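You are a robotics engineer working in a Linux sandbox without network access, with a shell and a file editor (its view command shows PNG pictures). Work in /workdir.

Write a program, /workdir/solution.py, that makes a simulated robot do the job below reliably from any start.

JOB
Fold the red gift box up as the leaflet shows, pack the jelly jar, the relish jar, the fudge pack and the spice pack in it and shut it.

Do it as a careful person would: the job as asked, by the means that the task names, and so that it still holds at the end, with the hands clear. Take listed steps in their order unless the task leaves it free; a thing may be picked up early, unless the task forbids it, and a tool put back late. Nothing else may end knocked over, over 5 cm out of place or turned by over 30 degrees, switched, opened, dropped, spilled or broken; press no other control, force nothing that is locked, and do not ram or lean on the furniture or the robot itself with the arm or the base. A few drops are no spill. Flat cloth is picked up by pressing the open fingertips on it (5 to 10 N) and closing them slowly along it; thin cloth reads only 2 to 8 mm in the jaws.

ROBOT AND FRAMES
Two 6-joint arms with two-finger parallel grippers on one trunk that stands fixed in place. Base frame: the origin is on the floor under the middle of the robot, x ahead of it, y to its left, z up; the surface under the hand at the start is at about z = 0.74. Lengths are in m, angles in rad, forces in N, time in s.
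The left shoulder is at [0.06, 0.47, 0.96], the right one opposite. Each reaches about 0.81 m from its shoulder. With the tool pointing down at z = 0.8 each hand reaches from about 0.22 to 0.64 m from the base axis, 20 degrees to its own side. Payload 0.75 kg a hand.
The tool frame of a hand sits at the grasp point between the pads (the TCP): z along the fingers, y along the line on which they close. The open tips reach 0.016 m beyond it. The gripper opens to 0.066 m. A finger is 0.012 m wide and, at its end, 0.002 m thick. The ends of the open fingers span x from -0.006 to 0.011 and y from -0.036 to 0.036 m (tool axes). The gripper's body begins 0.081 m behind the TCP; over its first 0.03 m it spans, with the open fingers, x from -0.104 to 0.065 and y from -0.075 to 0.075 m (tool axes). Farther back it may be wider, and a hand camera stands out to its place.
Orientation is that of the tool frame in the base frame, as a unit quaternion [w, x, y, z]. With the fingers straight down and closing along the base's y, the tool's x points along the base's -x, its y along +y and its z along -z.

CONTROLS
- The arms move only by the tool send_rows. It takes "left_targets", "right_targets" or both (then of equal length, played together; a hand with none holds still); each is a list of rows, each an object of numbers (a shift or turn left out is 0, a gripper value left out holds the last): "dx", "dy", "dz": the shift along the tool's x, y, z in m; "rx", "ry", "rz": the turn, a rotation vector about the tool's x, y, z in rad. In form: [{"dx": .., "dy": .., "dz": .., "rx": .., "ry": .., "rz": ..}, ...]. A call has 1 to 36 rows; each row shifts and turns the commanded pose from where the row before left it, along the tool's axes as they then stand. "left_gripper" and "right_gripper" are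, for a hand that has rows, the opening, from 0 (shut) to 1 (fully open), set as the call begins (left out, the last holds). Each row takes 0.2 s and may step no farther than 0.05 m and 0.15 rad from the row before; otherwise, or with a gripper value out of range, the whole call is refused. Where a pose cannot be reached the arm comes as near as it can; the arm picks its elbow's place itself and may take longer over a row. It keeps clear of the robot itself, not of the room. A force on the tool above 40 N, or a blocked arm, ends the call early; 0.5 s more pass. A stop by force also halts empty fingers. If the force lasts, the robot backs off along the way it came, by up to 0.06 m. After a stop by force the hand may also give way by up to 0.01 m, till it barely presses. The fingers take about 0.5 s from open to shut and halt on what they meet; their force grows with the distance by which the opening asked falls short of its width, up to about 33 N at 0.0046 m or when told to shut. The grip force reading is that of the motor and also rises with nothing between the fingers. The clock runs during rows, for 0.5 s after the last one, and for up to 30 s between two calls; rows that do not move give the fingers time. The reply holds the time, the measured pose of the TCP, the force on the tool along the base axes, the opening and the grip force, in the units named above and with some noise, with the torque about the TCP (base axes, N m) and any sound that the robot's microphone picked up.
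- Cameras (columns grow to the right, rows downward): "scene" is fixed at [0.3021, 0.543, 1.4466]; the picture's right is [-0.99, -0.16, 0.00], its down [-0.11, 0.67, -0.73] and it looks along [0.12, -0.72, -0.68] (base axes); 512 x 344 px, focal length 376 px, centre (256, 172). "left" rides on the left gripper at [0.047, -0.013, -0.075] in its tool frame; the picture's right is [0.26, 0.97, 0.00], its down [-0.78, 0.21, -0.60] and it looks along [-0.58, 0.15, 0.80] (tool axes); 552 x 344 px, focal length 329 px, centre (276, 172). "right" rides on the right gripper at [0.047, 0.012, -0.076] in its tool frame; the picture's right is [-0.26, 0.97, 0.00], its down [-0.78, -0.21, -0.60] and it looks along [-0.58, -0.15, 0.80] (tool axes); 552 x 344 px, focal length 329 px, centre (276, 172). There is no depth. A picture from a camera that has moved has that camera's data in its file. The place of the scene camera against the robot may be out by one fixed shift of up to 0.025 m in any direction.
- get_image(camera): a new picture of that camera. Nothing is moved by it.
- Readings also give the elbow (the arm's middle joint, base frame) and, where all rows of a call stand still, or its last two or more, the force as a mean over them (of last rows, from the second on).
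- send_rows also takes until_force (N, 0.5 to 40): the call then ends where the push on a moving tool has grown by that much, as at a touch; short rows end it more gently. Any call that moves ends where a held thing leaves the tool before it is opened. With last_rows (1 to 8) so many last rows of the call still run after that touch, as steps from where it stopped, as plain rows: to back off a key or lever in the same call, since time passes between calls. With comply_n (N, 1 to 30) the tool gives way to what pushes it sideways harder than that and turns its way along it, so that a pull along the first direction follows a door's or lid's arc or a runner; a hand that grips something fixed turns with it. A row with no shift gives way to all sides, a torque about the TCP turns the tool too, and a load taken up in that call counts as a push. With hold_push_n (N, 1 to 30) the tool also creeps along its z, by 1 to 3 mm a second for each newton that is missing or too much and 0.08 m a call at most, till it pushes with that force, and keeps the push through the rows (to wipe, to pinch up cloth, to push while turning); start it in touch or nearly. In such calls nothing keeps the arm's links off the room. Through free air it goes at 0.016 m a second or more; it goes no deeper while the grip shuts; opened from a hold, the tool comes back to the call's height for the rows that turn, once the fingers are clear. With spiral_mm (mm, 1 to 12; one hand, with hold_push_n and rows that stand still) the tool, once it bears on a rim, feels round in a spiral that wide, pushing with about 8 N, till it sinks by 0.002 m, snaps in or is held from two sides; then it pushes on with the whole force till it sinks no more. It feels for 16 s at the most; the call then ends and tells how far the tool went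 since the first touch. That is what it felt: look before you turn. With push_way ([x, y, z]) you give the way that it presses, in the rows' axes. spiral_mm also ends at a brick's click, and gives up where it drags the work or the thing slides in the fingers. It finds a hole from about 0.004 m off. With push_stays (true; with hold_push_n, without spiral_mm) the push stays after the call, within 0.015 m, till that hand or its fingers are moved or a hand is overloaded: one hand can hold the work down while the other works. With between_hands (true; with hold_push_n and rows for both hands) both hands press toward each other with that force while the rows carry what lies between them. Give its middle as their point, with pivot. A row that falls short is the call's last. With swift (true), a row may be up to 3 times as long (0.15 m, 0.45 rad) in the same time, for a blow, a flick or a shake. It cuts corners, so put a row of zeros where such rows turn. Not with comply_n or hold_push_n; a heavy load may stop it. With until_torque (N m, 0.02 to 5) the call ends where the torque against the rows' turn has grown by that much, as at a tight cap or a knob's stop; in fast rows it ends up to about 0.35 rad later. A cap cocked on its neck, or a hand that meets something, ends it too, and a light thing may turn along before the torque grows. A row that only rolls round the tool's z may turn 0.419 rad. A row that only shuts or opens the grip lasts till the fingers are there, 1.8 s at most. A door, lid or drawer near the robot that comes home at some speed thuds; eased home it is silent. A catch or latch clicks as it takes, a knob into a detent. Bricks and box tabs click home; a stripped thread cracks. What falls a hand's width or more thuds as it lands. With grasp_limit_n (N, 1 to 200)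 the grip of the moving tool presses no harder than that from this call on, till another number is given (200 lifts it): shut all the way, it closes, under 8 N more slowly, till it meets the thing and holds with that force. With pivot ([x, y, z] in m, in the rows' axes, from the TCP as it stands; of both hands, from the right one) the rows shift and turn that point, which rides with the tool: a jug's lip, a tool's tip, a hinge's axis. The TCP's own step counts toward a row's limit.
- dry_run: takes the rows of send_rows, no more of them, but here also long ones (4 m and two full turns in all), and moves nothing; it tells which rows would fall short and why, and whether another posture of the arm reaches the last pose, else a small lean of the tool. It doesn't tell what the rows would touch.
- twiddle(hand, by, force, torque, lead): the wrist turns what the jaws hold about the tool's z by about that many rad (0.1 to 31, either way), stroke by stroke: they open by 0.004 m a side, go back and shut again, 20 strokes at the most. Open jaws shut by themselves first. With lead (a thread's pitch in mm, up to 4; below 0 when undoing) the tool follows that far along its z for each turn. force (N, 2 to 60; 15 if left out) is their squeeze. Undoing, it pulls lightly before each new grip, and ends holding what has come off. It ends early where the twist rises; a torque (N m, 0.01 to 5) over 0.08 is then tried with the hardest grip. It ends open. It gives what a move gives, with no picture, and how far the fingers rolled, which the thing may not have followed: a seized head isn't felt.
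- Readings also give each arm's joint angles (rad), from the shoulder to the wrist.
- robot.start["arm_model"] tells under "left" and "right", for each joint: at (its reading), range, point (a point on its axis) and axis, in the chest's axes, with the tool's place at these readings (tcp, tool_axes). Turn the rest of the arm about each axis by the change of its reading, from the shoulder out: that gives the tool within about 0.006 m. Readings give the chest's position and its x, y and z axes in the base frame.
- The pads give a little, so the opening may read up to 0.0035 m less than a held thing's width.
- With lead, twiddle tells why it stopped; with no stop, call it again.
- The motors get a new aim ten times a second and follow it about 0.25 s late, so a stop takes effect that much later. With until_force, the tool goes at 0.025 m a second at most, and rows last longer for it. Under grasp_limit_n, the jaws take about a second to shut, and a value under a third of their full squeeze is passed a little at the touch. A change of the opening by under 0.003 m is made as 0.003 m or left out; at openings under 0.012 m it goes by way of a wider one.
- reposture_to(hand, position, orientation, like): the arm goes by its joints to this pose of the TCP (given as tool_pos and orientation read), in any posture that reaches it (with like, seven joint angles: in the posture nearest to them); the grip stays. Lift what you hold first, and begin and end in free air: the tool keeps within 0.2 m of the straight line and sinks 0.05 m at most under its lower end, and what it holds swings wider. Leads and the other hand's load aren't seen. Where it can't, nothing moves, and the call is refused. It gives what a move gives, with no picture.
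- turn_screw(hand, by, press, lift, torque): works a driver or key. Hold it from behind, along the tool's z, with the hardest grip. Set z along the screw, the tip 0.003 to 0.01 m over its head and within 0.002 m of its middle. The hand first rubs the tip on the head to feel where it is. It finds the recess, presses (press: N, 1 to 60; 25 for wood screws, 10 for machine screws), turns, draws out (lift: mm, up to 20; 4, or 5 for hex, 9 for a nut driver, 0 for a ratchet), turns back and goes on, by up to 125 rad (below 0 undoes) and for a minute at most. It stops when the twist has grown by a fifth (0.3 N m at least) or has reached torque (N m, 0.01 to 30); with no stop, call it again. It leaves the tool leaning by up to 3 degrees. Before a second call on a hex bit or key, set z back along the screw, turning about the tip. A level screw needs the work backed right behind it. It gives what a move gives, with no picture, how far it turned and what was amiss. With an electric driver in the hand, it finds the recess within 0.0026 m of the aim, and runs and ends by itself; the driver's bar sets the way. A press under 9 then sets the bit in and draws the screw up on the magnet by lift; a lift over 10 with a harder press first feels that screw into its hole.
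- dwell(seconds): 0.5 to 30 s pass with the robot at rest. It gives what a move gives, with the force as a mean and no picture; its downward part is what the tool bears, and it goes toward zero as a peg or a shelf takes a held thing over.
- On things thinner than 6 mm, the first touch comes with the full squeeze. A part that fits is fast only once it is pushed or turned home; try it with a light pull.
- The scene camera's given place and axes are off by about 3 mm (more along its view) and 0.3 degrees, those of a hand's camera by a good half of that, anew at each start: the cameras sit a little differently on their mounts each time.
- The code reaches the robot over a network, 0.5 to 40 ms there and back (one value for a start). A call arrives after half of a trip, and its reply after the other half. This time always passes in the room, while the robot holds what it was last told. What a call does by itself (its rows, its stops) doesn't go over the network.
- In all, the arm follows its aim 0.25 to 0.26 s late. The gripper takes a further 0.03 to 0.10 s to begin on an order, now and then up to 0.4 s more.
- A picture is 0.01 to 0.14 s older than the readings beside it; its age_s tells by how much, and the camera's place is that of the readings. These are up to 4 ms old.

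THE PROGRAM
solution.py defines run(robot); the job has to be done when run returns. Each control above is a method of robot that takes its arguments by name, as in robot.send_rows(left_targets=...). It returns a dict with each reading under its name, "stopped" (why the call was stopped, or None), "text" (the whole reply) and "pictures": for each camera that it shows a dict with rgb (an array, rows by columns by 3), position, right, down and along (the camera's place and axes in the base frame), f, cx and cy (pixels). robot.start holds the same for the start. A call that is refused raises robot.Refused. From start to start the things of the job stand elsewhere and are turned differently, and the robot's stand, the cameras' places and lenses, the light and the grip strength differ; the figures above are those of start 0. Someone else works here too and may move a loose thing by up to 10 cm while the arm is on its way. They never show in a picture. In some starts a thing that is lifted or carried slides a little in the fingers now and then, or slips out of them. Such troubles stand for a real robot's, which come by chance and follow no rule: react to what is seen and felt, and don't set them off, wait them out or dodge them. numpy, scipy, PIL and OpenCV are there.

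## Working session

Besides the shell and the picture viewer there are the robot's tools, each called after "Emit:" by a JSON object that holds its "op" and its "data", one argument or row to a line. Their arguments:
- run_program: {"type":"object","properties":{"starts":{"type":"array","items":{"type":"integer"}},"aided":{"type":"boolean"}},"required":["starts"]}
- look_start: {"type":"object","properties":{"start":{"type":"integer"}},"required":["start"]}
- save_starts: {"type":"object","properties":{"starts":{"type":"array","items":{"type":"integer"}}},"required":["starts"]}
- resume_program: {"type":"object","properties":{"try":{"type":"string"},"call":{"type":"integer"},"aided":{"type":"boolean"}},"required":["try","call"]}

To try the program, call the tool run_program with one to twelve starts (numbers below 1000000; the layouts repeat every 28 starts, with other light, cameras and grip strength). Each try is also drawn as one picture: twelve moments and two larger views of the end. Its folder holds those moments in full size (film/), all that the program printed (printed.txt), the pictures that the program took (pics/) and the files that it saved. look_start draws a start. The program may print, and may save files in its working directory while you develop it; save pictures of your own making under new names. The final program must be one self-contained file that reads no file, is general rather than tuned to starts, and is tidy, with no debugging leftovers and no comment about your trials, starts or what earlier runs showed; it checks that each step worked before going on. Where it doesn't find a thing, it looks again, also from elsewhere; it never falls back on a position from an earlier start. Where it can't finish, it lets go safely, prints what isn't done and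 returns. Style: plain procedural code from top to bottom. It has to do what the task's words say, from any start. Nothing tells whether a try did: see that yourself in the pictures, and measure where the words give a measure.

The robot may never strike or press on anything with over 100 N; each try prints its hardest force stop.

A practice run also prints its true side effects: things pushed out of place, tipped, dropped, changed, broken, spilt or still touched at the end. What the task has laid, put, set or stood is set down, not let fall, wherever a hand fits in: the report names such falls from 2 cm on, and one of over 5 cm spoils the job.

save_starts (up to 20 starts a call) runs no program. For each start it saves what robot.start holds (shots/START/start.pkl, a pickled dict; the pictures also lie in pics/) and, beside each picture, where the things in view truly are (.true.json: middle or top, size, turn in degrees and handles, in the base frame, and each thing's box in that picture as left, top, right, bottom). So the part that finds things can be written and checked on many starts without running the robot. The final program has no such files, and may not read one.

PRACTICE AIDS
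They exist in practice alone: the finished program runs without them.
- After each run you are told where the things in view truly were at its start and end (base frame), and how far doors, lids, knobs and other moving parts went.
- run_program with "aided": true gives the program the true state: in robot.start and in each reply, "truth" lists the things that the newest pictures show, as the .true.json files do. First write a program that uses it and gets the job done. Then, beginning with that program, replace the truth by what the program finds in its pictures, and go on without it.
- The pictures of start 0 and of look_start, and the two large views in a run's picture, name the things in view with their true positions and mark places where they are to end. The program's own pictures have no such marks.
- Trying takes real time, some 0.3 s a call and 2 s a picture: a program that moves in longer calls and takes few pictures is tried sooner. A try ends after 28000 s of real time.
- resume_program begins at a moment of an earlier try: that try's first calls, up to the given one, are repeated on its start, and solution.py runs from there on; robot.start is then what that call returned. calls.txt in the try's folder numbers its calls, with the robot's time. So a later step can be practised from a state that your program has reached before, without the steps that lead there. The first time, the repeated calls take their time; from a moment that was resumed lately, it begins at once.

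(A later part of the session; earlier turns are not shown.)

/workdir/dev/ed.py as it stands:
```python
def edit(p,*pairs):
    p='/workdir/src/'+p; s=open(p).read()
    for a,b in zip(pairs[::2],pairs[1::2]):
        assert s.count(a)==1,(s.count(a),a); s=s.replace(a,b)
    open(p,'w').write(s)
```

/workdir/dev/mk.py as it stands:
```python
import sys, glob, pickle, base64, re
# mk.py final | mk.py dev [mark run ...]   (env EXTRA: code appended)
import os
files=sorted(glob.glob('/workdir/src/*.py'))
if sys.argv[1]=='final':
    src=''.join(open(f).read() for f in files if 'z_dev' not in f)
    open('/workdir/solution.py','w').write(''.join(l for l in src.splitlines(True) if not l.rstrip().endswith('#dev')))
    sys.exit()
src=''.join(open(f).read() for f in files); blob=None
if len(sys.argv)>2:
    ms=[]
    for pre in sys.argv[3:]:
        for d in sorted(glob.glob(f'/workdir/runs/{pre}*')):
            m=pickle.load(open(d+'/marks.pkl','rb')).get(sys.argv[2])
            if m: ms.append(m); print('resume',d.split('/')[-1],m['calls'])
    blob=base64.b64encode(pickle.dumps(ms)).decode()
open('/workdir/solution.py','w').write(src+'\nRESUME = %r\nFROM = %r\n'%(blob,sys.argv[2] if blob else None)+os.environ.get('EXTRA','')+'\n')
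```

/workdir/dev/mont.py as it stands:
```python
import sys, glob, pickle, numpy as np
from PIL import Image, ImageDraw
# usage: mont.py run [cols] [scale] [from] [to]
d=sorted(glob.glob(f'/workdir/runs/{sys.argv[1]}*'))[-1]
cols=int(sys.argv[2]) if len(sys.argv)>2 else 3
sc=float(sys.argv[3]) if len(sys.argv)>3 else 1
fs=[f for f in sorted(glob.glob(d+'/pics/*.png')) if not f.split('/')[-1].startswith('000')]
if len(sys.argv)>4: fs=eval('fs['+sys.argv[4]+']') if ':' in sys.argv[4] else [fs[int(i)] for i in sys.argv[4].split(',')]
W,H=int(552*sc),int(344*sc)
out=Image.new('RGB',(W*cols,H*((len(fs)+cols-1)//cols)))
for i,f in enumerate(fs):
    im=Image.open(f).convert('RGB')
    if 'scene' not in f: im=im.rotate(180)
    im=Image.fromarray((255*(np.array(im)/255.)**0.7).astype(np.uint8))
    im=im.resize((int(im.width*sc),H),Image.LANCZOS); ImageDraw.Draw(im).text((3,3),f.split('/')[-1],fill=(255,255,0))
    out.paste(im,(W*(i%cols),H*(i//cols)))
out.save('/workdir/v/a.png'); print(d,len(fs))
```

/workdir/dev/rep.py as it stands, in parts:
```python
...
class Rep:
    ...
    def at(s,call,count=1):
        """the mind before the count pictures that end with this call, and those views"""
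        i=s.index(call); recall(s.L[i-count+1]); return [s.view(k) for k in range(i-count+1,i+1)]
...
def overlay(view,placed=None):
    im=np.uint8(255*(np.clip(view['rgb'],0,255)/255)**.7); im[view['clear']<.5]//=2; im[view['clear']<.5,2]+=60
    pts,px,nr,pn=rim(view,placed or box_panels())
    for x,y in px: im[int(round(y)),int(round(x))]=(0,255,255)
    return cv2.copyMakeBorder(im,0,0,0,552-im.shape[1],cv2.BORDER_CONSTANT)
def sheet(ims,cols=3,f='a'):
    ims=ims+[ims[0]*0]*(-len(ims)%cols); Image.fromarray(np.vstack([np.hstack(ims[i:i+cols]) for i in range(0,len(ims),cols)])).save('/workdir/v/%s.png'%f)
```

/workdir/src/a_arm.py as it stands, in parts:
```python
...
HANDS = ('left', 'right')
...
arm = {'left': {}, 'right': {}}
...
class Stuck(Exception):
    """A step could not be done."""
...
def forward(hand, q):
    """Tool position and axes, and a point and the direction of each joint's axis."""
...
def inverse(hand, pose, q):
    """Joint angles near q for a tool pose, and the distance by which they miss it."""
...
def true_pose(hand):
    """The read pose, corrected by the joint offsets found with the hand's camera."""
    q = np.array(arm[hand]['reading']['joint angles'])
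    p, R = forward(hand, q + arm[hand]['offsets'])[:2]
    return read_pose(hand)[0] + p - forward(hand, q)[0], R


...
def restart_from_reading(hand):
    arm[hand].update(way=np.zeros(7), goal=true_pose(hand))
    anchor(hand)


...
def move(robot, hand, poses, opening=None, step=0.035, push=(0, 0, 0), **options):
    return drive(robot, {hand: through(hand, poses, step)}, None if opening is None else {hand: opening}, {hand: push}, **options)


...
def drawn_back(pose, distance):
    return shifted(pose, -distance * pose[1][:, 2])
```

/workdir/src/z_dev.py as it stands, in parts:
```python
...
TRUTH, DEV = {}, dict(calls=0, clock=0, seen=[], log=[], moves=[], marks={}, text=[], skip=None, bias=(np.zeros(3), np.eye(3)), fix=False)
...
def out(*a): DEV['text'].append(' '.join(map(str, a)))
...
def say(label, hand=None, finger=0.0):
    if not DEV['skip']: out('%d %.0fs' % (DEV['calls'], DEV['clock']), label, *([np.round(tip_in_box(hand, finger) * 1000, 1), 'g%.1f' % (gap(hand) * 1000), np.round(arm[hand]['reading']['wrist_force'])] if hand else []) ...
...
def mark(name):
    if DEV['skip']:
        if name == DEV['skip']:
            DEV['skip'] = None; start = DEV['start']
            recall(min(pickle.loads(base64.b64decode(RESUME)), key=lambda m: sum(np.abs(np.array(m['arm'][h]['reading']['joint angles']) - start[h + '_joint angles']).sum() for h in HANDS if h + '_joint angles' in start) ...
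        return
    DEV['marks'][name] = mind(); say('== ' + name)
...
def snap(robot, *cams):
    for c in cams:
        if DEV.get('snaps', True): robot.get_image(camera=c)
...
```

Emit:
{"op": "resume_program", "data": {
  "try": "048_start5",
  "call": 239,
  "aided": true
}}

```text
start 5: the program ran to its end; ended at 529 s after 61 calls; force stops 1, the hardest at 40 N; side effects: none; picture: runs/049_start5/film.png
truly, at the start (base frame, m): red gift box middle [0.246, -0.046, 0.741], turned -88.0 degrees; jelly jar middle [0.417, 0.182, 0.76], turned 75.0 degrees; red gift box inside top [0.25, -0.046, 0.743], turned -88.0 degrees; relish jar middle [0.369, -0.316, 0.76], turned 7.0 degrees; fudge pack middle [0.49, 0.31, 0.75], turned -153.0 degrees; spice pack middle [0.448, -0.261, 0.75], turned -39.0 degrees; red gift box right lid wing middle [0.443, -0.149, 0.741], turned to 0.0 degrees (shut 90.0, open 0.0); red gift box right outer wall middle [0.252, -0.177, 0.741], turned to 0.0 degrees (shut 90.0, open 0.0); red gift box right wall top middle [0.253, -0.213, 0.741], turned to 0.0 degrees (shut 90.0, open 0.0); red gift box back wall middle [0.343, -0.042, 0.741], turned to -0.0 degrees (shut 90.0, open 0.0); red gift box right inner wall middle [0.255, -0.248, 0.741], turned to 0.0 degrees (shut 90.0, open 0.0); red gift box lid middle [0.438, -0.038, 0.741], turned to -0.0 degrees (shut 90.0, open 0.0); red gift box left back ear middle [0.336, 0.081, 0.741], turned to 0.0 degrees (shut 90.0, open 0.0); red gift box left lid wing middle [0.434, 0.073, 0.741], turned to 0.0 degrees (shut 90.0, open 0.0); red gift box left wall top middle [0.24, 0.121, 0.741], turned to 0.0 degrees (shut 90.0, open 0.0); red gift box left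 outer wall middle [0.241, 0.085, 0.741], turned to 0.0 degrees (shut 90.0, open 0.0)
truly, at the end (base frame, m): red gift box middle [0.417, -0.014, 0.741], turned -90.0 degrees; jelly jar middle [0.607, 0.308, 0.76], turned 98.0 degrees; red gift box inside top [0.421, -0.014, 0.743], turned -90.0 degrees; relish jar middle [0.6, -0.232, 0.76], turned 4.0 degrees; fudge pack middle [0.511, 0.346, 0.75], turned -171.0 degrees; spice pack middle [0.587, -0.312, 0.75], turned -9.0 degrees; red gift box left inner wall middle [0.417, 0.188, 0.742], turned to 0.2 degrees (shut 90.0, open 0.0); red gift box right wall top middle [0.417, -0.109, 0.808], turned to 71.9 degrees (shut 90.0, open 0.0); red gift box left wall top middle [0.417, 0.153, 0.742], turned to -0.2 degrees (shut 90.0, open 0.0); red gift box right outer wall middle [0.417, -0.112, 0.774], turned to 89.8 degrees (shut 90.0, open 0.0); red gift box left front ear middle [0.378, 0.078, 0.776], turned to 96.9 degrees (shut 90.0, open 0.0); red gift box right lid wing middle [0.495, -0.125, 0.869], turned to 0.2 degrees (shut 90.0, open 0.0); red gift box right inner wall middle [0.417, -0.105, 0.777], turned to 107.2 degrees (shut 90.0, open 0.0); red gift box left lid wing middle [0.495, 0.097, 0.869], turned to 0.2 degrees (shut 90.0, open 0.0); red gift box left outer wall middle [0.417, 0.117, 0.742], turned to 0.1 degrees (shut 90.0, open 0.0); red gift box right back ear middle [0.456, -0.109, 0.776], turned to 89.6 degrees (shut 90.0, open 0.0)
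truly, parts that move: red gift box right lid wing turns from 90 (shut) to 0 (open) degrees: 0 at the start, 0 to 0.2 on the way, 0.2 at the end; red gift box right outer wall turns from 90 (shut) to 0 (open) degrees: 0 at the start, 0 to 90.4 on the way, 89.8 at the end; red gift box right wall top turns from 90 (shut) to 0 (open) degrees: 0 at the start, -0.3 to 83.3 on the way, 71.9 at the end; red gift box back wall turns from 90 (shut) to 0 (open) degrees: -0 at the start, -0 to 138.8 on the way, 83.6 at the end; red gift box right inner wall turns from 90 (shut) to 0 (open) degrees: 0 at the start, -0.1 to 112 on the way, 107.2 at the end; red gift box lid turns from 90 (shut) to 0 (open) degrees: -0 at the start, -0.3 to 4.1 on the way, 0.3 at the end; red gift box left back ear turns from 90 (shut) to 0 (open) degrees: 0 at the start, -25.8 to 146.3 on the way, 86.8 at the end; red gift box left lid wing turns from 90 (shut) to 0 (open) degrees: 0 at the start, 0 to 0.3 on the way, 0.2 at the end
Stopped: the tabs of the right wall do not click home. Not done: fold the box; pack the jars and the packs; shut the lid.
```

```bash
cd /workdir; d=$(ls -d runs/* | tail -1); echo $d; cut -c1-200 $d/dev.txt
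```

```text
runs/049_start5
243 454s   let go [-58.2  69.1 108.1] g39.9 [ 8. -8. -6.] front=80 back=71? lfe=97 lbe=87 rbe=87 ro=31 rt=5 ri=4 | 431 -7 741 y0 t0
   BAD 248 look share 0.86 err [-5.7  2.5 -1.2] front+9 *back+0 lfe-8
251 468s   pinch [91.7 67.2 73.8] g2.0 [-13.   5.   6.] front=80? back=72 lfe=97 lbe=87 rbe=87? ro=32 rt=5 ri=4 | 432 -7 742 y0 t0
   BAD 254 look share 0.76 err [-4.4  2.7 -1.2] front+9 lfe-8
254 470s == held front=80? lfe=97 lbe=87 rbe=87? ro=31 rt=5 ri=4 | 429 -5 742 y0 t0
255 472s   under [-35.  217.8  56.1] g65.8 [-7. -2.  6.] front=80? lfe=97 lbe=87 rbe=87? ro=32 rt=5 ri=4 | 429 -5 742 y0 t0
257 476s   over [-36.6 117.9 117.8] g65.7 [-8. -5.  2.] front=80? lfe=97? lbe=87 rbe=87? ro=72 rt=10 ri=9 | 428 -5 741 y0 t0
259 477s   over [-36.9  79.7  98.6] g65.7 [-8. -9.  5.] front=80? lfe=97? lbe=87 rt=18 ri=14 | 428 -5 741 y0 t0
261 479s   over [-35.4  55.9  71.1] g65.8 [-8. -9.  6.] front=81 lfe=97? lbe=87 rfe=95 rt=70 ri=20 | 428 -5 741 y0 t0
263 480s   down 202 [-33.1  51.1  57.3] g53.9 [-7. -8.  6.] front=82 lfe=97? lbe=87 rfe=98 rt=68 ri=41 | 428 -5 741 y0 t0
265 481s   down 225 [-31.8  57.9  37.6] g42.1 [-7. -8.  4.] front=82 lfe=97? lbe=87 rt=74 ri=63 | 428 -4 741 y-1 t0
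267 482s   down 248 [-30.5  73.   23.1] g23.9 [-8. -9.  4.] front=84 lfe=97? lbe=87 rt=83 ri=82 | 429 -3 741 y-1 t0
268 484s == rolled front=84 lid=4 lfe=97? lbe=87 rt=82 ri=81 | 427 -2 741 y1 t0
270 486s   pinched [-31.1  94.7  13.8] g8.3 [-0.  3.  1.] front=83 lid=4 lfe=97? lbe=87 rt=69 ri=111 | 426 -5 742 y2 t0
274 490s   slid [-27.1  95.2   4.1] g8.5 [-2. -1. 14.] front=83 lid=4 lfe=97? lbe=87 rt=69 ri=111 | 426 -6 741 y2 t0
276 494s   pinched [-31.4  96.3  25.5] g8.3 [ 0.  3. -3.] front=83 lid=4 lfe=97? lbe=87 rt=68 ri=112 | 422 -8 743 y1 t1
280 499s   slid [-31.8  97.1   4. ] g8.5 [-0.  3.  7.] front=83 lid=3 lfe=97? lbe=87 rt=69 ri=111 | 422 -8 741 y1 t0
282 502s   pinched [-32.2  97.8  23.5] g8.3 [-0.  1. -3.] front=83 lid=4 lfe=97? lbe=87 rt=68 ri=112 | 421 -9 744 y1 t1
286 507s   slid [-31.7  97.5   4. ] g8.5 [-5. -4.  5.] front=83 lid=3 lfe=97? lbe=87 rt=69 ri=111 | 421 -9 741 y2 t0
288 510s   pinched [-31.9  97.6  23.3] g8.3 [-0.  2. -3.] front=83 lid=4 lfe=97? lbe=87 rt=69 ri=111 | 420 -9 744 y1 t1
292 515s   slid [-32.4  98.    3.7] g8.5 [-8. -6. 22.] front=84 lid=3 lfe=97? lbe=87 rt=74 ri=107 | 420 -9 741 y2 t0
300 529s END front=84? back=84? lfe=97 lbe=87? rt=72 ri=107 | 417 -14 741 y0 t0
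```

```bash
cd /workdir; cat > exp/e3.py <<'EOF'
def fold_tray(robot):
    mark('router')
    hand='left'; pose = arm[hand]['goal']
    def s(l):
        snap(robot,'scene','left'); say(l,hand); out('      ',np.round(true_pose(hand)[0]*1000,1),np.round(arm[hand]['goal'][0]*1000,1),np.round(arm[hand]['command'][0]*1000,1),TRUTH['front']['now'])
    s('start')
    move(robot, hand, [pose] * 2); s('eased')
    move(robot, hand, [pose]*3, 0.04, grasp_limit_n=200); s('opened')
    move(robot, hand, [drawn_back(pose, 0.06)]); s('back')
    raise Stuck('x')
def withdraw(robot): pass
EOF
EXTRA="$(cat exp/e3.py)" python3 dev/mk.py dev router 048_start5; sed -n '/^def drive/,$p' src/a_arm.py
```

```text
resume 048_start5 239
def drive(robot, paths, gaps=None, pushes=None, carrying=False, **options):
    """Plays rows of poses for one hand or both, with the given finger gaps. True unless it was stopped.
    A hand's push is the force that it is to exert: one for each row, or one that it takes up over the first three."""
    count = max(len(poses) for poses in paths.values())
    forces = {}
    for hand in paths:
        push, held = np.array((pushes or {}).get(hand, (0, 0, 0)), float), arm[hand]['push']
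        forces[hand] = list(push) if push.ndim == 2 else [held + (push - held) * share for share in np.linspace(0, 1, min(count, 3) + 1)[1:]]
    first, stops = 0, 0
    while first < count:
        call, part = dict(options), slice(first, min(count, first + 36))
        for hand, poses in paths.items():
            call[hand + '_targets'] = rows_for(hand, (poses + poses[-1:] * count)[part], (forces[hand] + forces[hand][-1:] * count)[part])
            if gaps and hand in gaps:
                call[hand + '_gripper'] = float(np.clip(gaps[hand] / FULL_GAP, 0, 1))
        reply = robot.send_rows(**call)
        take_readings(reply)
        if reply['stopped'] or 'reach' in reply['text']:
            for hand in paths:
                restart_from_reading(hand)
        card_slid_off = re.search(r'row (\d+).*left the tool', reply['stopped'] or '')
        if card_slid_off and not carrying and stops < 3:
            first, stops = first + int(card_slid_off[1]) - 1, stops + 1
        elif reply['stopped']:
            return False
        else:
            first = part.stop
    return True


def move(robot, hand, poses, opening=None, step=0.035, push=(0, 0, 0), **options):
    return drive(robot, {hand: through(hand, poses, step)}, None if opening is None else {hand: opening}, {hand: push}, **options)


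def shifted(pose, shift):
    return pose[0] + shift, pose[1]


def raised(pose, height):
    return shifted(pose, [0, 0, height])


def wait(robot, seconds):
    take_readings(robot.dwell(seconds=seconds))


def drawn_back(pose, distance):
    return shifted(pose, -distance * pose[1][:, 2])
```

Emit:
{"op": "resume_program", "data": {
  "try": "048_start5",
  "call": 239,
  "aided": true
}}

```text
start 5: the program ran to its end; ended at 455 s after 11 calls; force stops 0; side effects: gift box right inner is still touched; picture: runs/050_start5/film.png
truly, at the start (base frame, m): red gift box middle [0.246, -0.046, 0.741], turned -88.0 degrees; jelly jar middle [0.417, 0.182, 0.76], turned 75.0 degrees; red gift box inside top [0.25, -0.046, 0.743], turned -88.0 degrees; relish jar middle [0.369, -0.316, 0.76], turned 7.0 degrees; fudge pack middle [0.49, 0.31, 0.75], turned -153.0 degrees; spice pack middle [0.448, -0.261, 0.75], turned -39.0 degrees; red gift box right lid wing middle [0.443, -0.149, 0.741], turned to 0.0 degrees (shut 90.0, open 0.0); red gift box right outer wall middle [0.252, -0.177, 0.741], turned to 0.0 degrees (shut 90.0, open 0.0); red gift box right wall top middle [0.253, -0.213, 0.741], turned to 0.0 degrees (shut 90.0, open 0.0); red gift box back wall middle [0.343, -0.042, 0.741], turned to -0.0 degrees (shut 90.0, open 0.0); red gift box right inner wall middle [0.255, -0.248, 0.741], turned to 0.0 degrees (shut 90.0, open 0.0); red gift box lid middle [0.438, -0.038, 0.741], turned to -0.0 degrees (shut 90.0, open 0.0); red gift box left back ear middle [0.336, 0.081, 0.741], turned to 0.0 degrees (shut 90.0, open 0.0); red gift box left lid wing middle [0.434, 0.073, 0.741], turned to 0.0 degrees (shut 90.0, open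 0.0); red gift box left wall top middle [0.24, 0.121, 0.741], turned to 0.0 degrees (shut 90.0, open 0.0); red gift box left outer wall middle [0.241, 0.085, 0.741], turned to 0.0 degrees (shut 90.0, open 0.0)
truly, at the end (base frame, m): red gift box middle [0.431, -0.007, 0.741], turned -90.0 degrees; jelly jar middle [0.607, 0.308, 0.76], turned 98.0 degrees; red gift box inside top [0.435, -0.007, 0.743], turned -90.0 degrees; relish jar middle [0.6, -0.232, 0.76], turned 4.0 degrees; fudge pack middle [0.511, 0.346, 0.75], turned -171.0 degrees; spice pack middle [0.587, -0.312, 0.75], turned -9.0 degrees; red gift box right inner wall middle [0.43, -0.19, 0.8], turned to 4.1 degrees (shut 90.0, open 0.0); red gift box right wall top middle [0.43, -0.163, 0.777], turned to 4.8 degrees (shut 90.0, open 0.0); red gift box left front ear middle [0.39, 0.085, 0.777], turned to 97.4 degrees (shut 90.0, open 0.0); red gift box right outer wall middle [0.43, -0.133, 0.759], turned to 31.4 degrees (shut 90.0, open 0.0); red gift box front wall middle [0.361, -0.006, 0.773], turned to 79.8 degrees (shut 90.0, open 0.0); red gift box right front ear middle [0.389, -0.102, 0.777], turned to 88.2 degrees (shut 90.0, open 0.0); red gift box left back ear middle [0.478, 0.09, 0.78], turned to 87.0 degrees (shut 90.0, open 0.0); red gift box left outer wall middle [0.431, 0.124, 0.742], turned to 0.4 degrees (shut 90.0, open 0.0); red gift box left wall top middle [0.431, 0.16, 0.742], turned to -0.3 degrees (shut 90.0, open 0.0); red gift box right back ear middle [0.477, -0.103, 0.78], turned to 86.8 degrees (shut 90.0, open 0.0)
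truly, parts that move: red gift box right lid wing turns from 90 (shut) to 0 (open) degrees: 0 at the start, 0 to 0 on the way, 0 at the end; red gift box right outer wall turns from 90 (shut) to 0 (open) degrees: 0 at the start, 0 to 31.4 on the way, 31.4 at the end; red gift box right wall top turns from 90 (shut) to 0 (open) degrees: 0 at the start, 0 to 5.1 on the way, 4.8 at the end; red gift box back wall turns from 90 (shut) to 0 (open) degrees: -0 at the start, -0 to 71.5 on the way, 71.5 at the end; red gift box right inner wall turns from 90 (shut) to 0 (open) degrees: 0 at the start, 0 to 4.4 on the way, 4.1 at the end; red gift box lid turns from 90 (shut) to 0 (open) degrees: -0 at the start, -0 to -0 on the way, -0 at the end; red gift box left back ear turns from 90 (shut) to 0 (open) degrees: 0 at the start, 0 to 87 on the way, 87 at the end; red gift box left lid wing turns from 90 (shut) to 0 (open) degrees: 0 at the start, 0 to 0 on the way, 0 at the end
Stopped: x. Not done: fold the box; pack the jars and the packs; shut the lid.
```

```bash
cd /workdir; d=$(ls -d runs/* | tail -1); echo $d; cut -c1-200 $d/dev.txt; python3 dev/mont.py $(basename $d) 2 1 "1,3,5,7"
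```

```text
runs/050_start5
241 452s start [-63.2  47.8  37.9] g2.0 [1. 2. 0.] back=71 lfe=98 lbe=87 rbe=87 ro=28 rt=5 ri=4 | 424 3 742 y0 t0
       [354.8  63.9 789.9] [353.7  61.3 791.4] [353.8  69.2 772.9] 88.1
244 453s eased [-57.4  40.   56.4] g2.0 [ 1. -1. -7.] front=80 back=71 lfe=98 lbe=87 lo=2 rbe=87 ro=21 rt=5 ri=4 | 430 -6 754 y0 t7
       [360.3  56.6 808. ] [353.7  61.3 791.4] [367.1  55.3 803.5] 79.9
247 454s opened [-55.6  38.4  58.7] g39.9 [ 1. -2. -7.] front=80 back=72 lfe=97 lbe=87 rbe=87? ro=31 rt=5 ri=4 | 431 -7 741 y0 t0
       [362.   55.1 810.2] [353.7  61.3 791.4] [367.1  55.3 803.5] 79.8
250 455s back [-57.9  70.6 109.4] g39.9 [ 8. -8. -5.] front=80 back=72? lfe=97 lbe=87 rbe=87 ro=31 rt=5 ri=4 | 431 -7 741 y0 t0
       [359.6  87.4 860.9] [352.7  91.3 843.4] [362.8  90.1 851.5] 79.8
250 455s END front=80 back=72? lfe=97 lbe=87 rbe=87 ro=31 rt=5 ri=4 | 431 -7 741 y0 t0
/workdir/runs/050_start5 4
```

View /workdir/v/a.png

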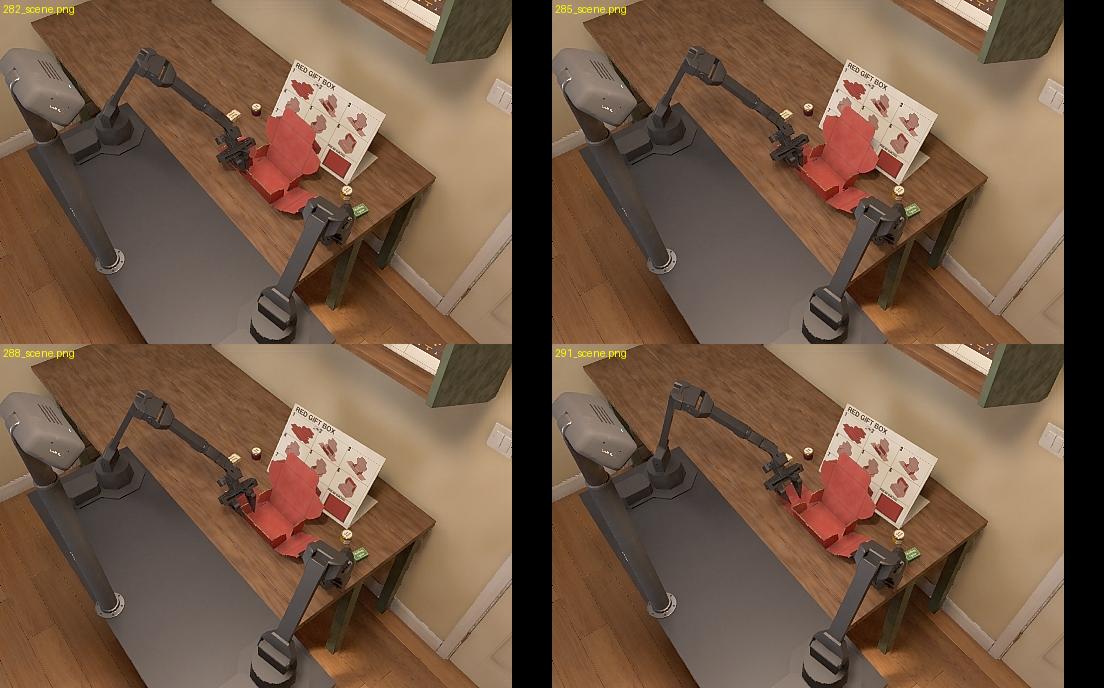

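```bash
cd /workdir; python3 - <<'EOF'
import pickle,glob,numpy as np
np.set_printoptions(precision=1,suppress=True)
for d in sorted(glob.glob('runs/04[1-9]*')):
    M=pickle.load(open(d+'/moves.pkl','rb'))
    for a,b in zip(M,M[1:]):
        s=b['r'].get('stopped')
        if s:
            print(d[5:],b['n'],s[:62])
            for h in ('left','right'):
                if np.allclose(a['cmd'][h][0],b['cmd'][h][0]): print('     idle',h,a['r'][h+'_wrist_force'],b['r'][h+'_wrist_force'],(np.array(b['r'][h+'_tool_pos'])-a['r'][h+'_tool_pos'])*1000,(b['cmd'][h][0]-b['r'][h+'_tool_pos'])*1000)
EOF
```

```text
043_start3 465 stopped in row 4 (right hand): the held thing left the tool; t
     idle left [-0.4, 1.6, 14.4] [-0.8, 1.2, 1.3] [0.1 0.  0. ] [ -8.7   8.4 -20.2]
044_start0 129 stopped in row 3 (left hand): the force on the tool passed its
044_start1 117 stopped in row 4 (left hand): the force on the tool passed its
044_start12 139 stopped in row 5 (right hand): the force on the tool passed it
044_start12 149 stopped in row 4 (right hand): the force on the tool passed it
044_start12 330 stopped in row 2 (left hand): the held thing left the tool; th
     idle right [-3.0, -1.6, 14.1] [-4.4, -5.5, 1.1] [ 0.5 -0.7  0. ] [ -6.4  -7.2 -19.1]
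044_start12 393 stopped in row 5 (left hand): the held thing left the tool; th
     idle right [3.6, 3.8, -2.0] [-1.5, -1.1, -0.4] [-0.1  0.   0.1] [-0.2 -0.9  1.9]
044_start16 124 stopped in row 3 (left hand): the force on the tool passed its
044_start16 134 stopped in row 4 (right hand): the force on the tool passed it
044_start16 315 stopped in row 2 (left hand): the held thing left the tool; th
     idle right [-3.6, -3.4, 15.5] [-2.2, -3.5, 0.5] [ 0.1 -0.6  0.2] [ -3.2  -5.8 -15.4]
044_start2 123 stopped in row 4 (right hand): the force on the tool passed it
044_start2 316 stopped in row 2 (left hand): the held thing left the tool; th
     idle right [-1.5, 0.2, 15.3] [-3.6, -3.4, 0.4] [ 0.3 -0.5  0.1] [ -5.3  -8.  -16.7]
044_start24 155 stopped in row 3 (right hand): the force on the tool passed it
044_start24 200 stopped in row 5 (right hand): the force on the tool passed it
044_start5 89 stopped in row 3 (right hand): the force on the tool passed it
044_start5 139 stopped in row 3 (right hand): the force on the tool passed it
044_start6 266 stopped in row 4 (right hand): the held thing left the tool; t
     idle left [5.6, -1.6, 2.4] [1.9, -2.1, 0.4] [-3.6 -4.   0.4] [-3.7  3.4 -9.8]
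044_start8 141 stopped in row 5 (right hand): the force on the tool passed it
044_start8 488 stopped in row 3 (right hand): the held thing left the tool; t
     idle left [-2.7, 2.4, 18.7] [-2.0, 2.9, 2.4] [0.  0.1 0.5] [ -9.9   8.1 -24.9]
048_start24 37 stopped in row 6 (right hand): the force on the tool passed it
     idle left [5.7, -4.6, -0.7] [-1.0, 0.3, -0.5] [-0.3  0.2 -0.2] [-0.8 -0.8  2.4]
048_start24 38 stopped in row 3 (right hand): the force on the tool passed it
     idle left [-1.0, 0.3, -0.5] [-2.1, 1.0, -0.6] [0.1 0.  0. ] [-0.9 -0.8  2.4]
048_start24 61 stopped in row 6 (right hand): the force on the tool passed it
     idle left [4.4, -4.5, -2.3] [-1.1, 0.5, -0.3] [-0.1  0.   0.2] [-1.   0.5  1.3]
048_start24 74 stopped in row 6 (right hand): the force on the tool passed it
     idle left [-1.3, 1.7, -3.3] [-1.8, 0.8, 0.2] [ 0.3 -0.1  0.2] [ 1.5 -0.9  4.4]
048_start24 87 stopped in row 7 (right hand): the force on the tool passed it
     idle left [4.1, -2.1, 1.9] [0.8, -1.1, 0.7] [-0.3  0.2  0.1] [-0.1  0.1  2.3]
048_start24 113 stopped in row 6 (left hand): the held thing left the tool; th
     idle right [-2.2, -2.7, -0.2] [-3.2, -2.8, -2.1] [-0.1 -0.1  0. ] [-0.5  0.6 -2.7]
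048_start24 361 stopped in row 2 (right hand): the force on the tool passed it
     idle left [7.6, 14.2, 4.6] [2.5, -0.3, 0.9] [ 5.6  7.7 -0.3] [-48.4 -55.   -8.3]
048_start5 226 stopped in row 5 (right hand): the force on the tool passed it
     idle left [2.1, -2.0, 12.6] [-3.6, 3.6, 2.8] [0.3 0.2 0.4] [-10.2   8.1 -20.9]
```

```bash
cd /workdir; cat > /tmp/e.py <<'EOF'
exec(open('/workdir/dev/ed.py').read())
edit('a_arm.py','''                restart_from_reading(hand)
        card_slid_off''','''                restart_from_reading(hand)
        if reply['stopped']:
            for hand in set(HANDS) - set(paths):
                renew_push(robot, hand)
        card_slid_off''','''def move(robot''','''def renew_push(robot, hand):
    """A stop makes both hands go slack: the one that stood still takes up its push again."""
    push = arm[hand]['push']
    restart_from_reading(hand)
    if push.any():
        move(robot, hand, [arm[hand]['goal']] * 4, push=push)


def move(robot''')
EOF
python3 /tmp/e.py; sed -n '1,/== step1/p' runs/048_start24/dev.txt | cut -c1-190
```

```text
bias [ 0.3 -1.7  0. ] -0.42 cpu 10.5 items [ 2.7 -3.3  0. ] [-5.3  1.7  0. ] [ 2.7 -6.3  1. ] [-10.3   3.7 -77. ]
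table [0.306 0.5  ] [0.237 0.275] leaflet [ 0.67  -0.175  0.74 ] scene [ 8.6 -5.6  3.   0.3 -1.6 -2.5]
    [ 30.  -2.   5. -47. -44. -44.] [ 0.8 -0.8 -0.6  0.4  0.5  0.4]
    [  0.   3.  -3. -28.  27.  70.] [ 0.  -0.1 -0.1  0.4  0.2  0.4]
22 20s == step0  | 293 28 741 y-6 t0
   item 25 spice pack 0.33 None [ 586. -129.  750.] 0
33 42s   sought spice pack [ 0.582 -0.135  0.74 ]  | 293 28 741 y-6 t0
   item 36 spice pack 0.92 [-4.3 -1.3 -1. ] [ 586. -129.  750.] 0
   ! call 37 ['shift_item', 'pick', 'move'] ['stopped in row 6 (right hand): the force on the tool passed its limit at 40 N (the readings are from after the stop); the commanded pose is now 
   ! call 38 ['shift_item', 'pick', 'move'] ['stopped in row 3 (right hand): the force on the tool passed its limit at 40 N (the readings are from after the stop); the commanded pose is now 
44 56s   sought spice pack [ 0.582 -0.135  0.74 ]  | 293 28 741 y-6 t0
   item 47 spice pack 0.92 [-4.3 -1.3 -1. ] [ 586. -129.  750.] 0
57 74s   sought spice pack [ 0.582 -0.135  0.74 ]  | 293 28 741 y-6 t0
   item 60 spice pack 0.91 [-4.3 -1.3 -1. ] [ 586. -129.  750.] 0
   ! call 61 ['shift_item', 'pick', 'move'] ['stopped in row 6 (right hand): the force on the tool passed its limit at 40 N (the readings are from after the stop); the commanded pose is now 
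70 91s   sought spice pack [ 0.582 -0.135  0.74 ]  | 293 28 741 y-6 t0
   item 73 spice pack 0.91 [-4.3 -1.3 -1. ] [ 586. -129.  750.] 0
   ! call 74 ['shift_item', 'pick', 'move'] ['stopped in row 6 (right hand): the force on the tool passed its limit at 40 N (the readings are from after the stop); the commanded pose is now 
83 108s   sought spice pack [ 0.582 -0.135  0.74 ]  | 293 28 741 y-6 t0
   item 86 spice pack 0.91 [-4.3 -1.3 -1. ] [ 586. -129.  750.] 0
   ! call 87 ['shift_item', 'pick', 'move'] ['stopped in row 7 (right hand): the force on the tool passed its limit at 40 N (the readings are from after the stop); the commanded pose is now 
96 125s   sought spice pack [ 0.579 -0.135  0.74 ]  | 293 28 741 y-6 t0
101 135s   drew spice pack [247.6 152.1  90.2] g66.0 [ 2.  0. -7.]  | 281 41 742 y-6 t0
107 140s   sought spice pack [ 0.516 -0.141  0.74 ]  | 281 41 742 y-6 t0
   item 110 fudge pack 0.97 [ 2.7 -5.3 -2. ] [540. 200. 750.] 0
112 148s   took fudge pack [229.4 192.1   3.4] g35.3 [ 3. -2.  5.]  | 281 41 742 y-6 t0
   ! call 113 ['clear_table', 'shift_item', 'carry'] ['stopped in row 6 (left hand): the held thing left the tool; the commanded pose is now the measured one']
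122 158s   sought fudge pack [0.531 0.196 0.74 ]  | 281 41 742 y-6 t0
   item 125 fudge pack 0.99 [ 1.7 -5.3 -1. ] [536. 198. 750.] 0
127 167s   took fudge pack [225.2 190.9   4.5] g35.3 [-6.  4.  5.]  | 281 41 742 y-6 t0
130 172s   down [264.7 311.5   5.4] g35.3 [ 1. -0.  4.]  | 281 41 742 y-6 t0
   item 134 fudge pack 0.96 [ 3.7 -5.3 -1. ] [586. 313. 750.] 0
   item 141 spice pack 0.94 [-3.3 -1.3 -1. ] [ 523. -136.  750.] 0
143 191s   took spice pack [243.8 141.3   3.4] g34.8 [6. 4. 4.]  | 281 41 742 y-6 t0
146 197s   down [323.2 226.4   3.8] g34.8 [-1. -1.  5.]  | 281 41 742 y-6 t0
   item 150 spice pack 0.90 [-5.3 -3.3 -2. ] [ 591. -231.  750.] 0
   item 157 jelly jar 0.96 [ 0.7 -4.3  0. ] [492. 311. 760.] 0
159 214s   took jelly jar [167.1 300.7  12.4] g42.1 [ 0. -2.  5.]  | 281 41 742 y-6 t0
162 218s   down [166.4 337.4  13.8] g42.1 [ 2. -1.  4.]  | 281 41 742 y-6 t0
   item 166 jelly jar 0.95 [ 2.7 -4.3  0. ] [495. 349. 760.] 0
   item 171 relish jar 0.86 [-5.3  3.7  0. ] [ 299. -237.  760.] 0
173 234s   took relish jar [ 33.1 258.9  14.6] g42.1 [ 0. -3.  2.]  | 281 41 742 y-6 t0
176 241s   down [399.6 218.4  14. ] g42.1 [-15.  -6.   9.]  | 281 41 742 y-6 t0
   item 180 relish jar 0.82 [-6.3 -3.3  0. ] [ 669. -231.  760.] 0
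180 245s == step1  | 281 41 742 y-6 t0
```

```bash
cd /workdir; cat > /tmp/w9.py <<'EOF'
exec(open('/workdir/dev/rep.py').read())
r=Rep('048_start24'); M={m['n']:m for m in pickle.load(open(r.d+'/moves.pkl','rb'))}
for n in (35,37,38,39,48,49,50,61,74,87,142,143):
    if n not in M: continue
    m=M[n]; h='right'; q=np.array(m['r'][h+'_joint angles']); r.at(36)
    p,R=forward(h,q+m['off'][h])[:2]; p=np.array(m['r'][h+'_tool_pos'])+p-forward(h,q)[0]
    out(n,'tcp',p*1000,'goal',m['goal'][h][0]*1000,'z',R[:,2],'y',R[:,1],'F',m['r'][h+'_wrist_force'],m['r'][h+'_moment'],'gap',m['r'][h+'_finger_gap'],q)
ims=[]
for c in (25,36,60):
    v=r.at(c)[0]; im=np.uint8(255*(np.clip(v['rgb'],0,255)/255)**.7); ims.append(im[::-1,::-1].copy())
v=r.at(33)[0]; ims.append(overlay(v))
sheet(ims,2)
EOF
python3 /tmp/w9.py
```

```text
35 tcp [ 539.35 -102.53  814.08] goal [ 536.03 -105.15  810.48] z [ 0.46 -0.29 -0.84] y [0.55 0.84 0.01] F [-15.3, -15.8, 3.3] [0.17, -0.1, 0.09] gap 0.058 [ 0.83  1.02  0.    0.83 -0.58  1.21  1.53]
37 tcp [ 579.35 -124.28  841.26] goal [ 581.17 -131.17  761.78] z [ 0.43 -0.34 -0.84] y [0.69 0.72 0.06] F [-8.0, -8.0, -0.6] [-0.26, 0.18, -0.21] gap 0.058 [ 0.76  1.18  0.    0.42 -0.55  1.45  1.51]
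38 tcp [ 588.92 -116.19  876.01] goal [ 536.03 -105.15  810.48] z [ 0.48 -0.3  -0.83] y [0.68 0.72 0.14] F [-15.2, -14.7, 2.2] [0.13, -0.24, 0.13] gap 0.066 [ 0.76  1.16  0.    0.36 -0.55  1.45  1.51]
39 tcp [ 575.83 -114.35  873.46] goal [ 578.92 -116.19  886.01] z [ 0.47 -0.3  -0.83] y [0.68 0.72 0.12] F [23.1, 22.6, -1.3] [-0.18, 0.21, -0.17] gap 0.066 [ 0.78  1.07  0.    0.53 -0.55  1.39  1.56]
48 tcp [ 581.21 -129.81  803.55] goal [ 581.17 -131.17  761.78] z [ 0.42 -0.34 -0.84] y [0.71 0.7  0.07] F [-3.3, -3.2, 4.1] [0.0, 0.09, -0.04] gap 0.058 [ 0.75  1.2   0.    0.51 -0.55  1.35  1.58]
49 tcp [ 533.72 -102.7   806.14] goal [ 536.03 -105.15  810.48] z [ 0.45 -0.3  -0.84] y [ 0.54  0.84 -0.01] F [17.3, 20.1, -5.4] [-0.25, 0.2, -0.2] gap 0.066 [ 0.84  1.03  0.    0.85 -0.58  1.21  1.54]
50 tcp [ 534.39 -101.58  834.49] goal [ 536.03 -105.15  840.  ] z [ 0.45 -0.3  -0.84] y [ 0.54  0.84 -0.01] F [6.2, 6.2, -6.9] [0.23, -0.15, 0.15] gap 0.066 [ 0.84  0.99  0.    0.83 -0.56  1.26  1.5 ]
61 tcp [ 580.37 -120.01  846.94] goal [ 581.17 -131.17  761.78] z [ 0.44 -0.33 -0.84] y [0.68 0.73 0.07] F [-10.5, -10.4, -0.5] [0.24, -0.23, 0.15] gap 0.058 [ 0.76  1.18  0.    0.41 -0.55  1.44  1.5 ]
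74 tcp [ 581.13 -118.63  852.19] goal [ 581.17 -131.17  761.78] z [ 0.44 -0.32 -0.84] y [0.68 0.72 0.08] F [-14.5, -14.7, 2.1] [0.23, -0.06, 0.14] gap 0.058 [ 0.76  1.17  0.    0.4  -0.55  1.45  1.5 ]
87 tcp [ 580.66 -124.59  837.02] goal [ 581.17 -131.17  761.78] z [ 0.43 -0.34 -0.84] y [0.69 0.72 0.06] F [18.5, 17.8, -2.9] [-0.09, 0.25, -0.18] gap 0.058 [ 0.76  1.18  0.    0.43 -0.54  1.43  1.52]
142 tcp [ 521.75 -142.68  762.34] goal [ 521.82 -141.5   761.3 ] z [ 0.05 -0.07 -1.  ] y [ 0.81  0.58 -0.  ] F [0.2, -0.4, 4.4] [-0.14, 0.3, -0.06] gap 0.058 [ 0.65  1.01  0.    0.92 -0.06  1.19  1.56]
143 tcp [ 521.25 -143.28  759.67] goal [ 521.82 -141.5   761.3 ] z [ 0.05 -0.07 -1.  ] y [ 0.81  0.58 -0.  ] F [5.8, 4.5, 3.8] [-0.36, 0.24, 0.07] gap 0.0348 [ 0.65  1.01  0.    0.93 -0.07  1.18  1.56]
```

View /workdir/v/a.png

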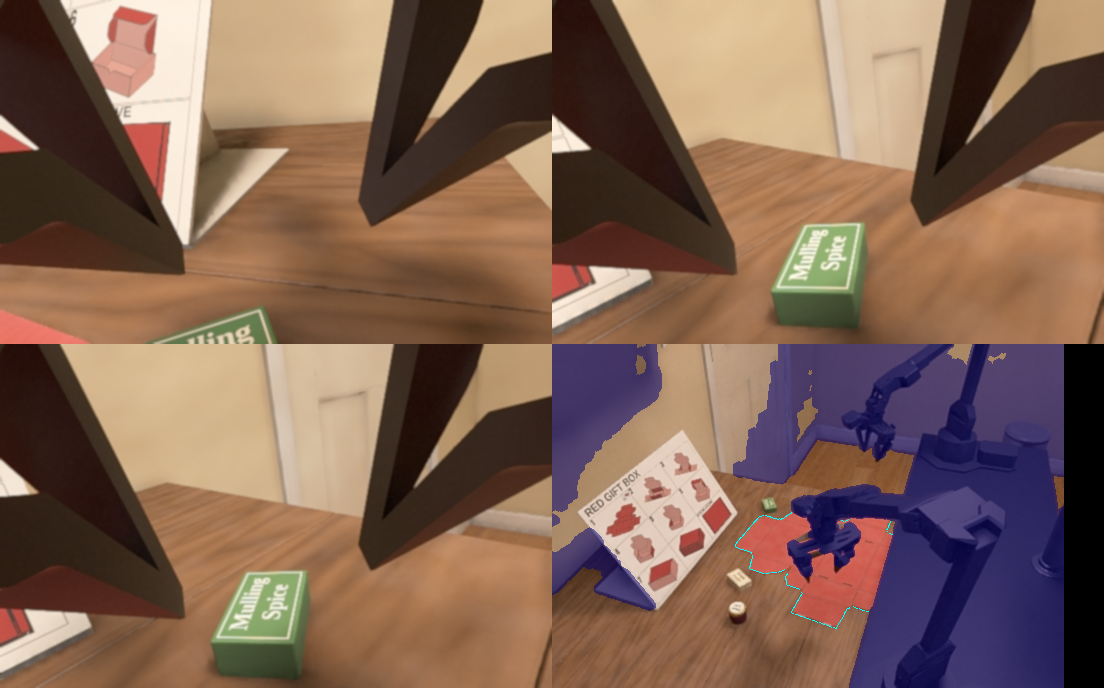

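```bash
cd /workdir; cat > /tmp/w9.py <<'EOF'
exec(open('/workdir/dev/rep.py').read())
r=Rep('048_start24'); M={m['n']:m for m in pickle.load(open(r.d+'/moves.pkl','rb'))}
r.at(36); h='right'; out(np.array(arm[h]['model']['range']).T)
for n in (35,37,48,49):
    m=M[n]; q=np.array(m['r'][h+'_joint angles'])
    out(n,'read',np.array(m['r'][h+'_tool_pos'])*1000,'cmd',m['cmd'][h][0]*1000,'q',q,'qcmd',*inverse(h,m['cmd'][h],q),'qgoal',*inverse(h,m['goal'][h],q),m['r'][h+'_elbow'],m['r']['clock'])
EOF
python3 /tmp/w9.py; sed -n '37p;48p' runs/048_start24/calls.txt | cut -c1-1500; grep -n "FRICTION_LAG =\|STIFFNESS =" src/a_arm.py
```

```text
[[-3.05 -1.82  0.    0.03 -3.05 -1.83 -3.05]
 [ 3.05  1.22  0.    3.11  3.05  2.2   3.05]]
35 read [538.3 -96.  812.4] cmd [536.46 -99.91 803.76] q [ 0.83  1.02  0.    0.83 -0.58  1.21  1.53] qcmd [ 0.83  1.02  0.    0.86 -0.58  1.2   1.53] 2.4437758068137816e-07 qgoal [ 0.83  1.01  0.    0.86 -0.61  1.23  1.61] 1.0897256836343337e-06 [0.2529, -0.2581, 1.0661] 46.9
37 read [ 579.7 -117.3  839.8] cmd [ 581.01 -126.91  795.49] q [ 0.76  1.18  0.    0.42 -0.55  1.45  1.51] qcmd [ 0.75  1.19  0.    0.53 -0.56  1.35  1.59] 0.005546400916638283 qgoal [ 0.75  1.19  0.    0.52 -0.59  1.38  1.66] 0.11151531560349295 [0.2771, -0.263, 1.019] 49.1
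48 read [ 581.3 -122.9  802. ] cmd [ 581.01 -126.91  795.49] q [ 0.75  1.2   0.    0.51 -0.55  1.35  1.58] qcmd [ 0.75  1.19  0.    0.53 -0.56  1.35  1.59] 0.005546400916639648 qgoal [ 0.75  1.19  0.    0.52 -0.59  1.38  1.66] 0.1115153155938594 [0.2799, -0.2651, 1.0139] 64.6
49 read [532.6 -96.2 804.4] cmd [534.72 -96.87 814.33] q [ 0.84  1.03  0.    0.85 -0.58  1.21  1.54] qcmd [ 0.84  1.    0.    0.87 -0.58  1.2   1.53] 3.0376717113356427e-07 qgoal [ 0.83  1.01  0.    0.86 -0.61  1.23  1.61] 1.0948199699819274e-06 [0.252, -0.2558, 1.064] 66.4
37 49.1 s send_rows
48 64.6 s send_rows
18:FRICTION_LAG = np.array([2.8, 12, 0, 6, 2.8, 3, 3.3]) / 1000
19:STIFFNESS = np.array([70, 315, 300, 60, 115, 30])
```

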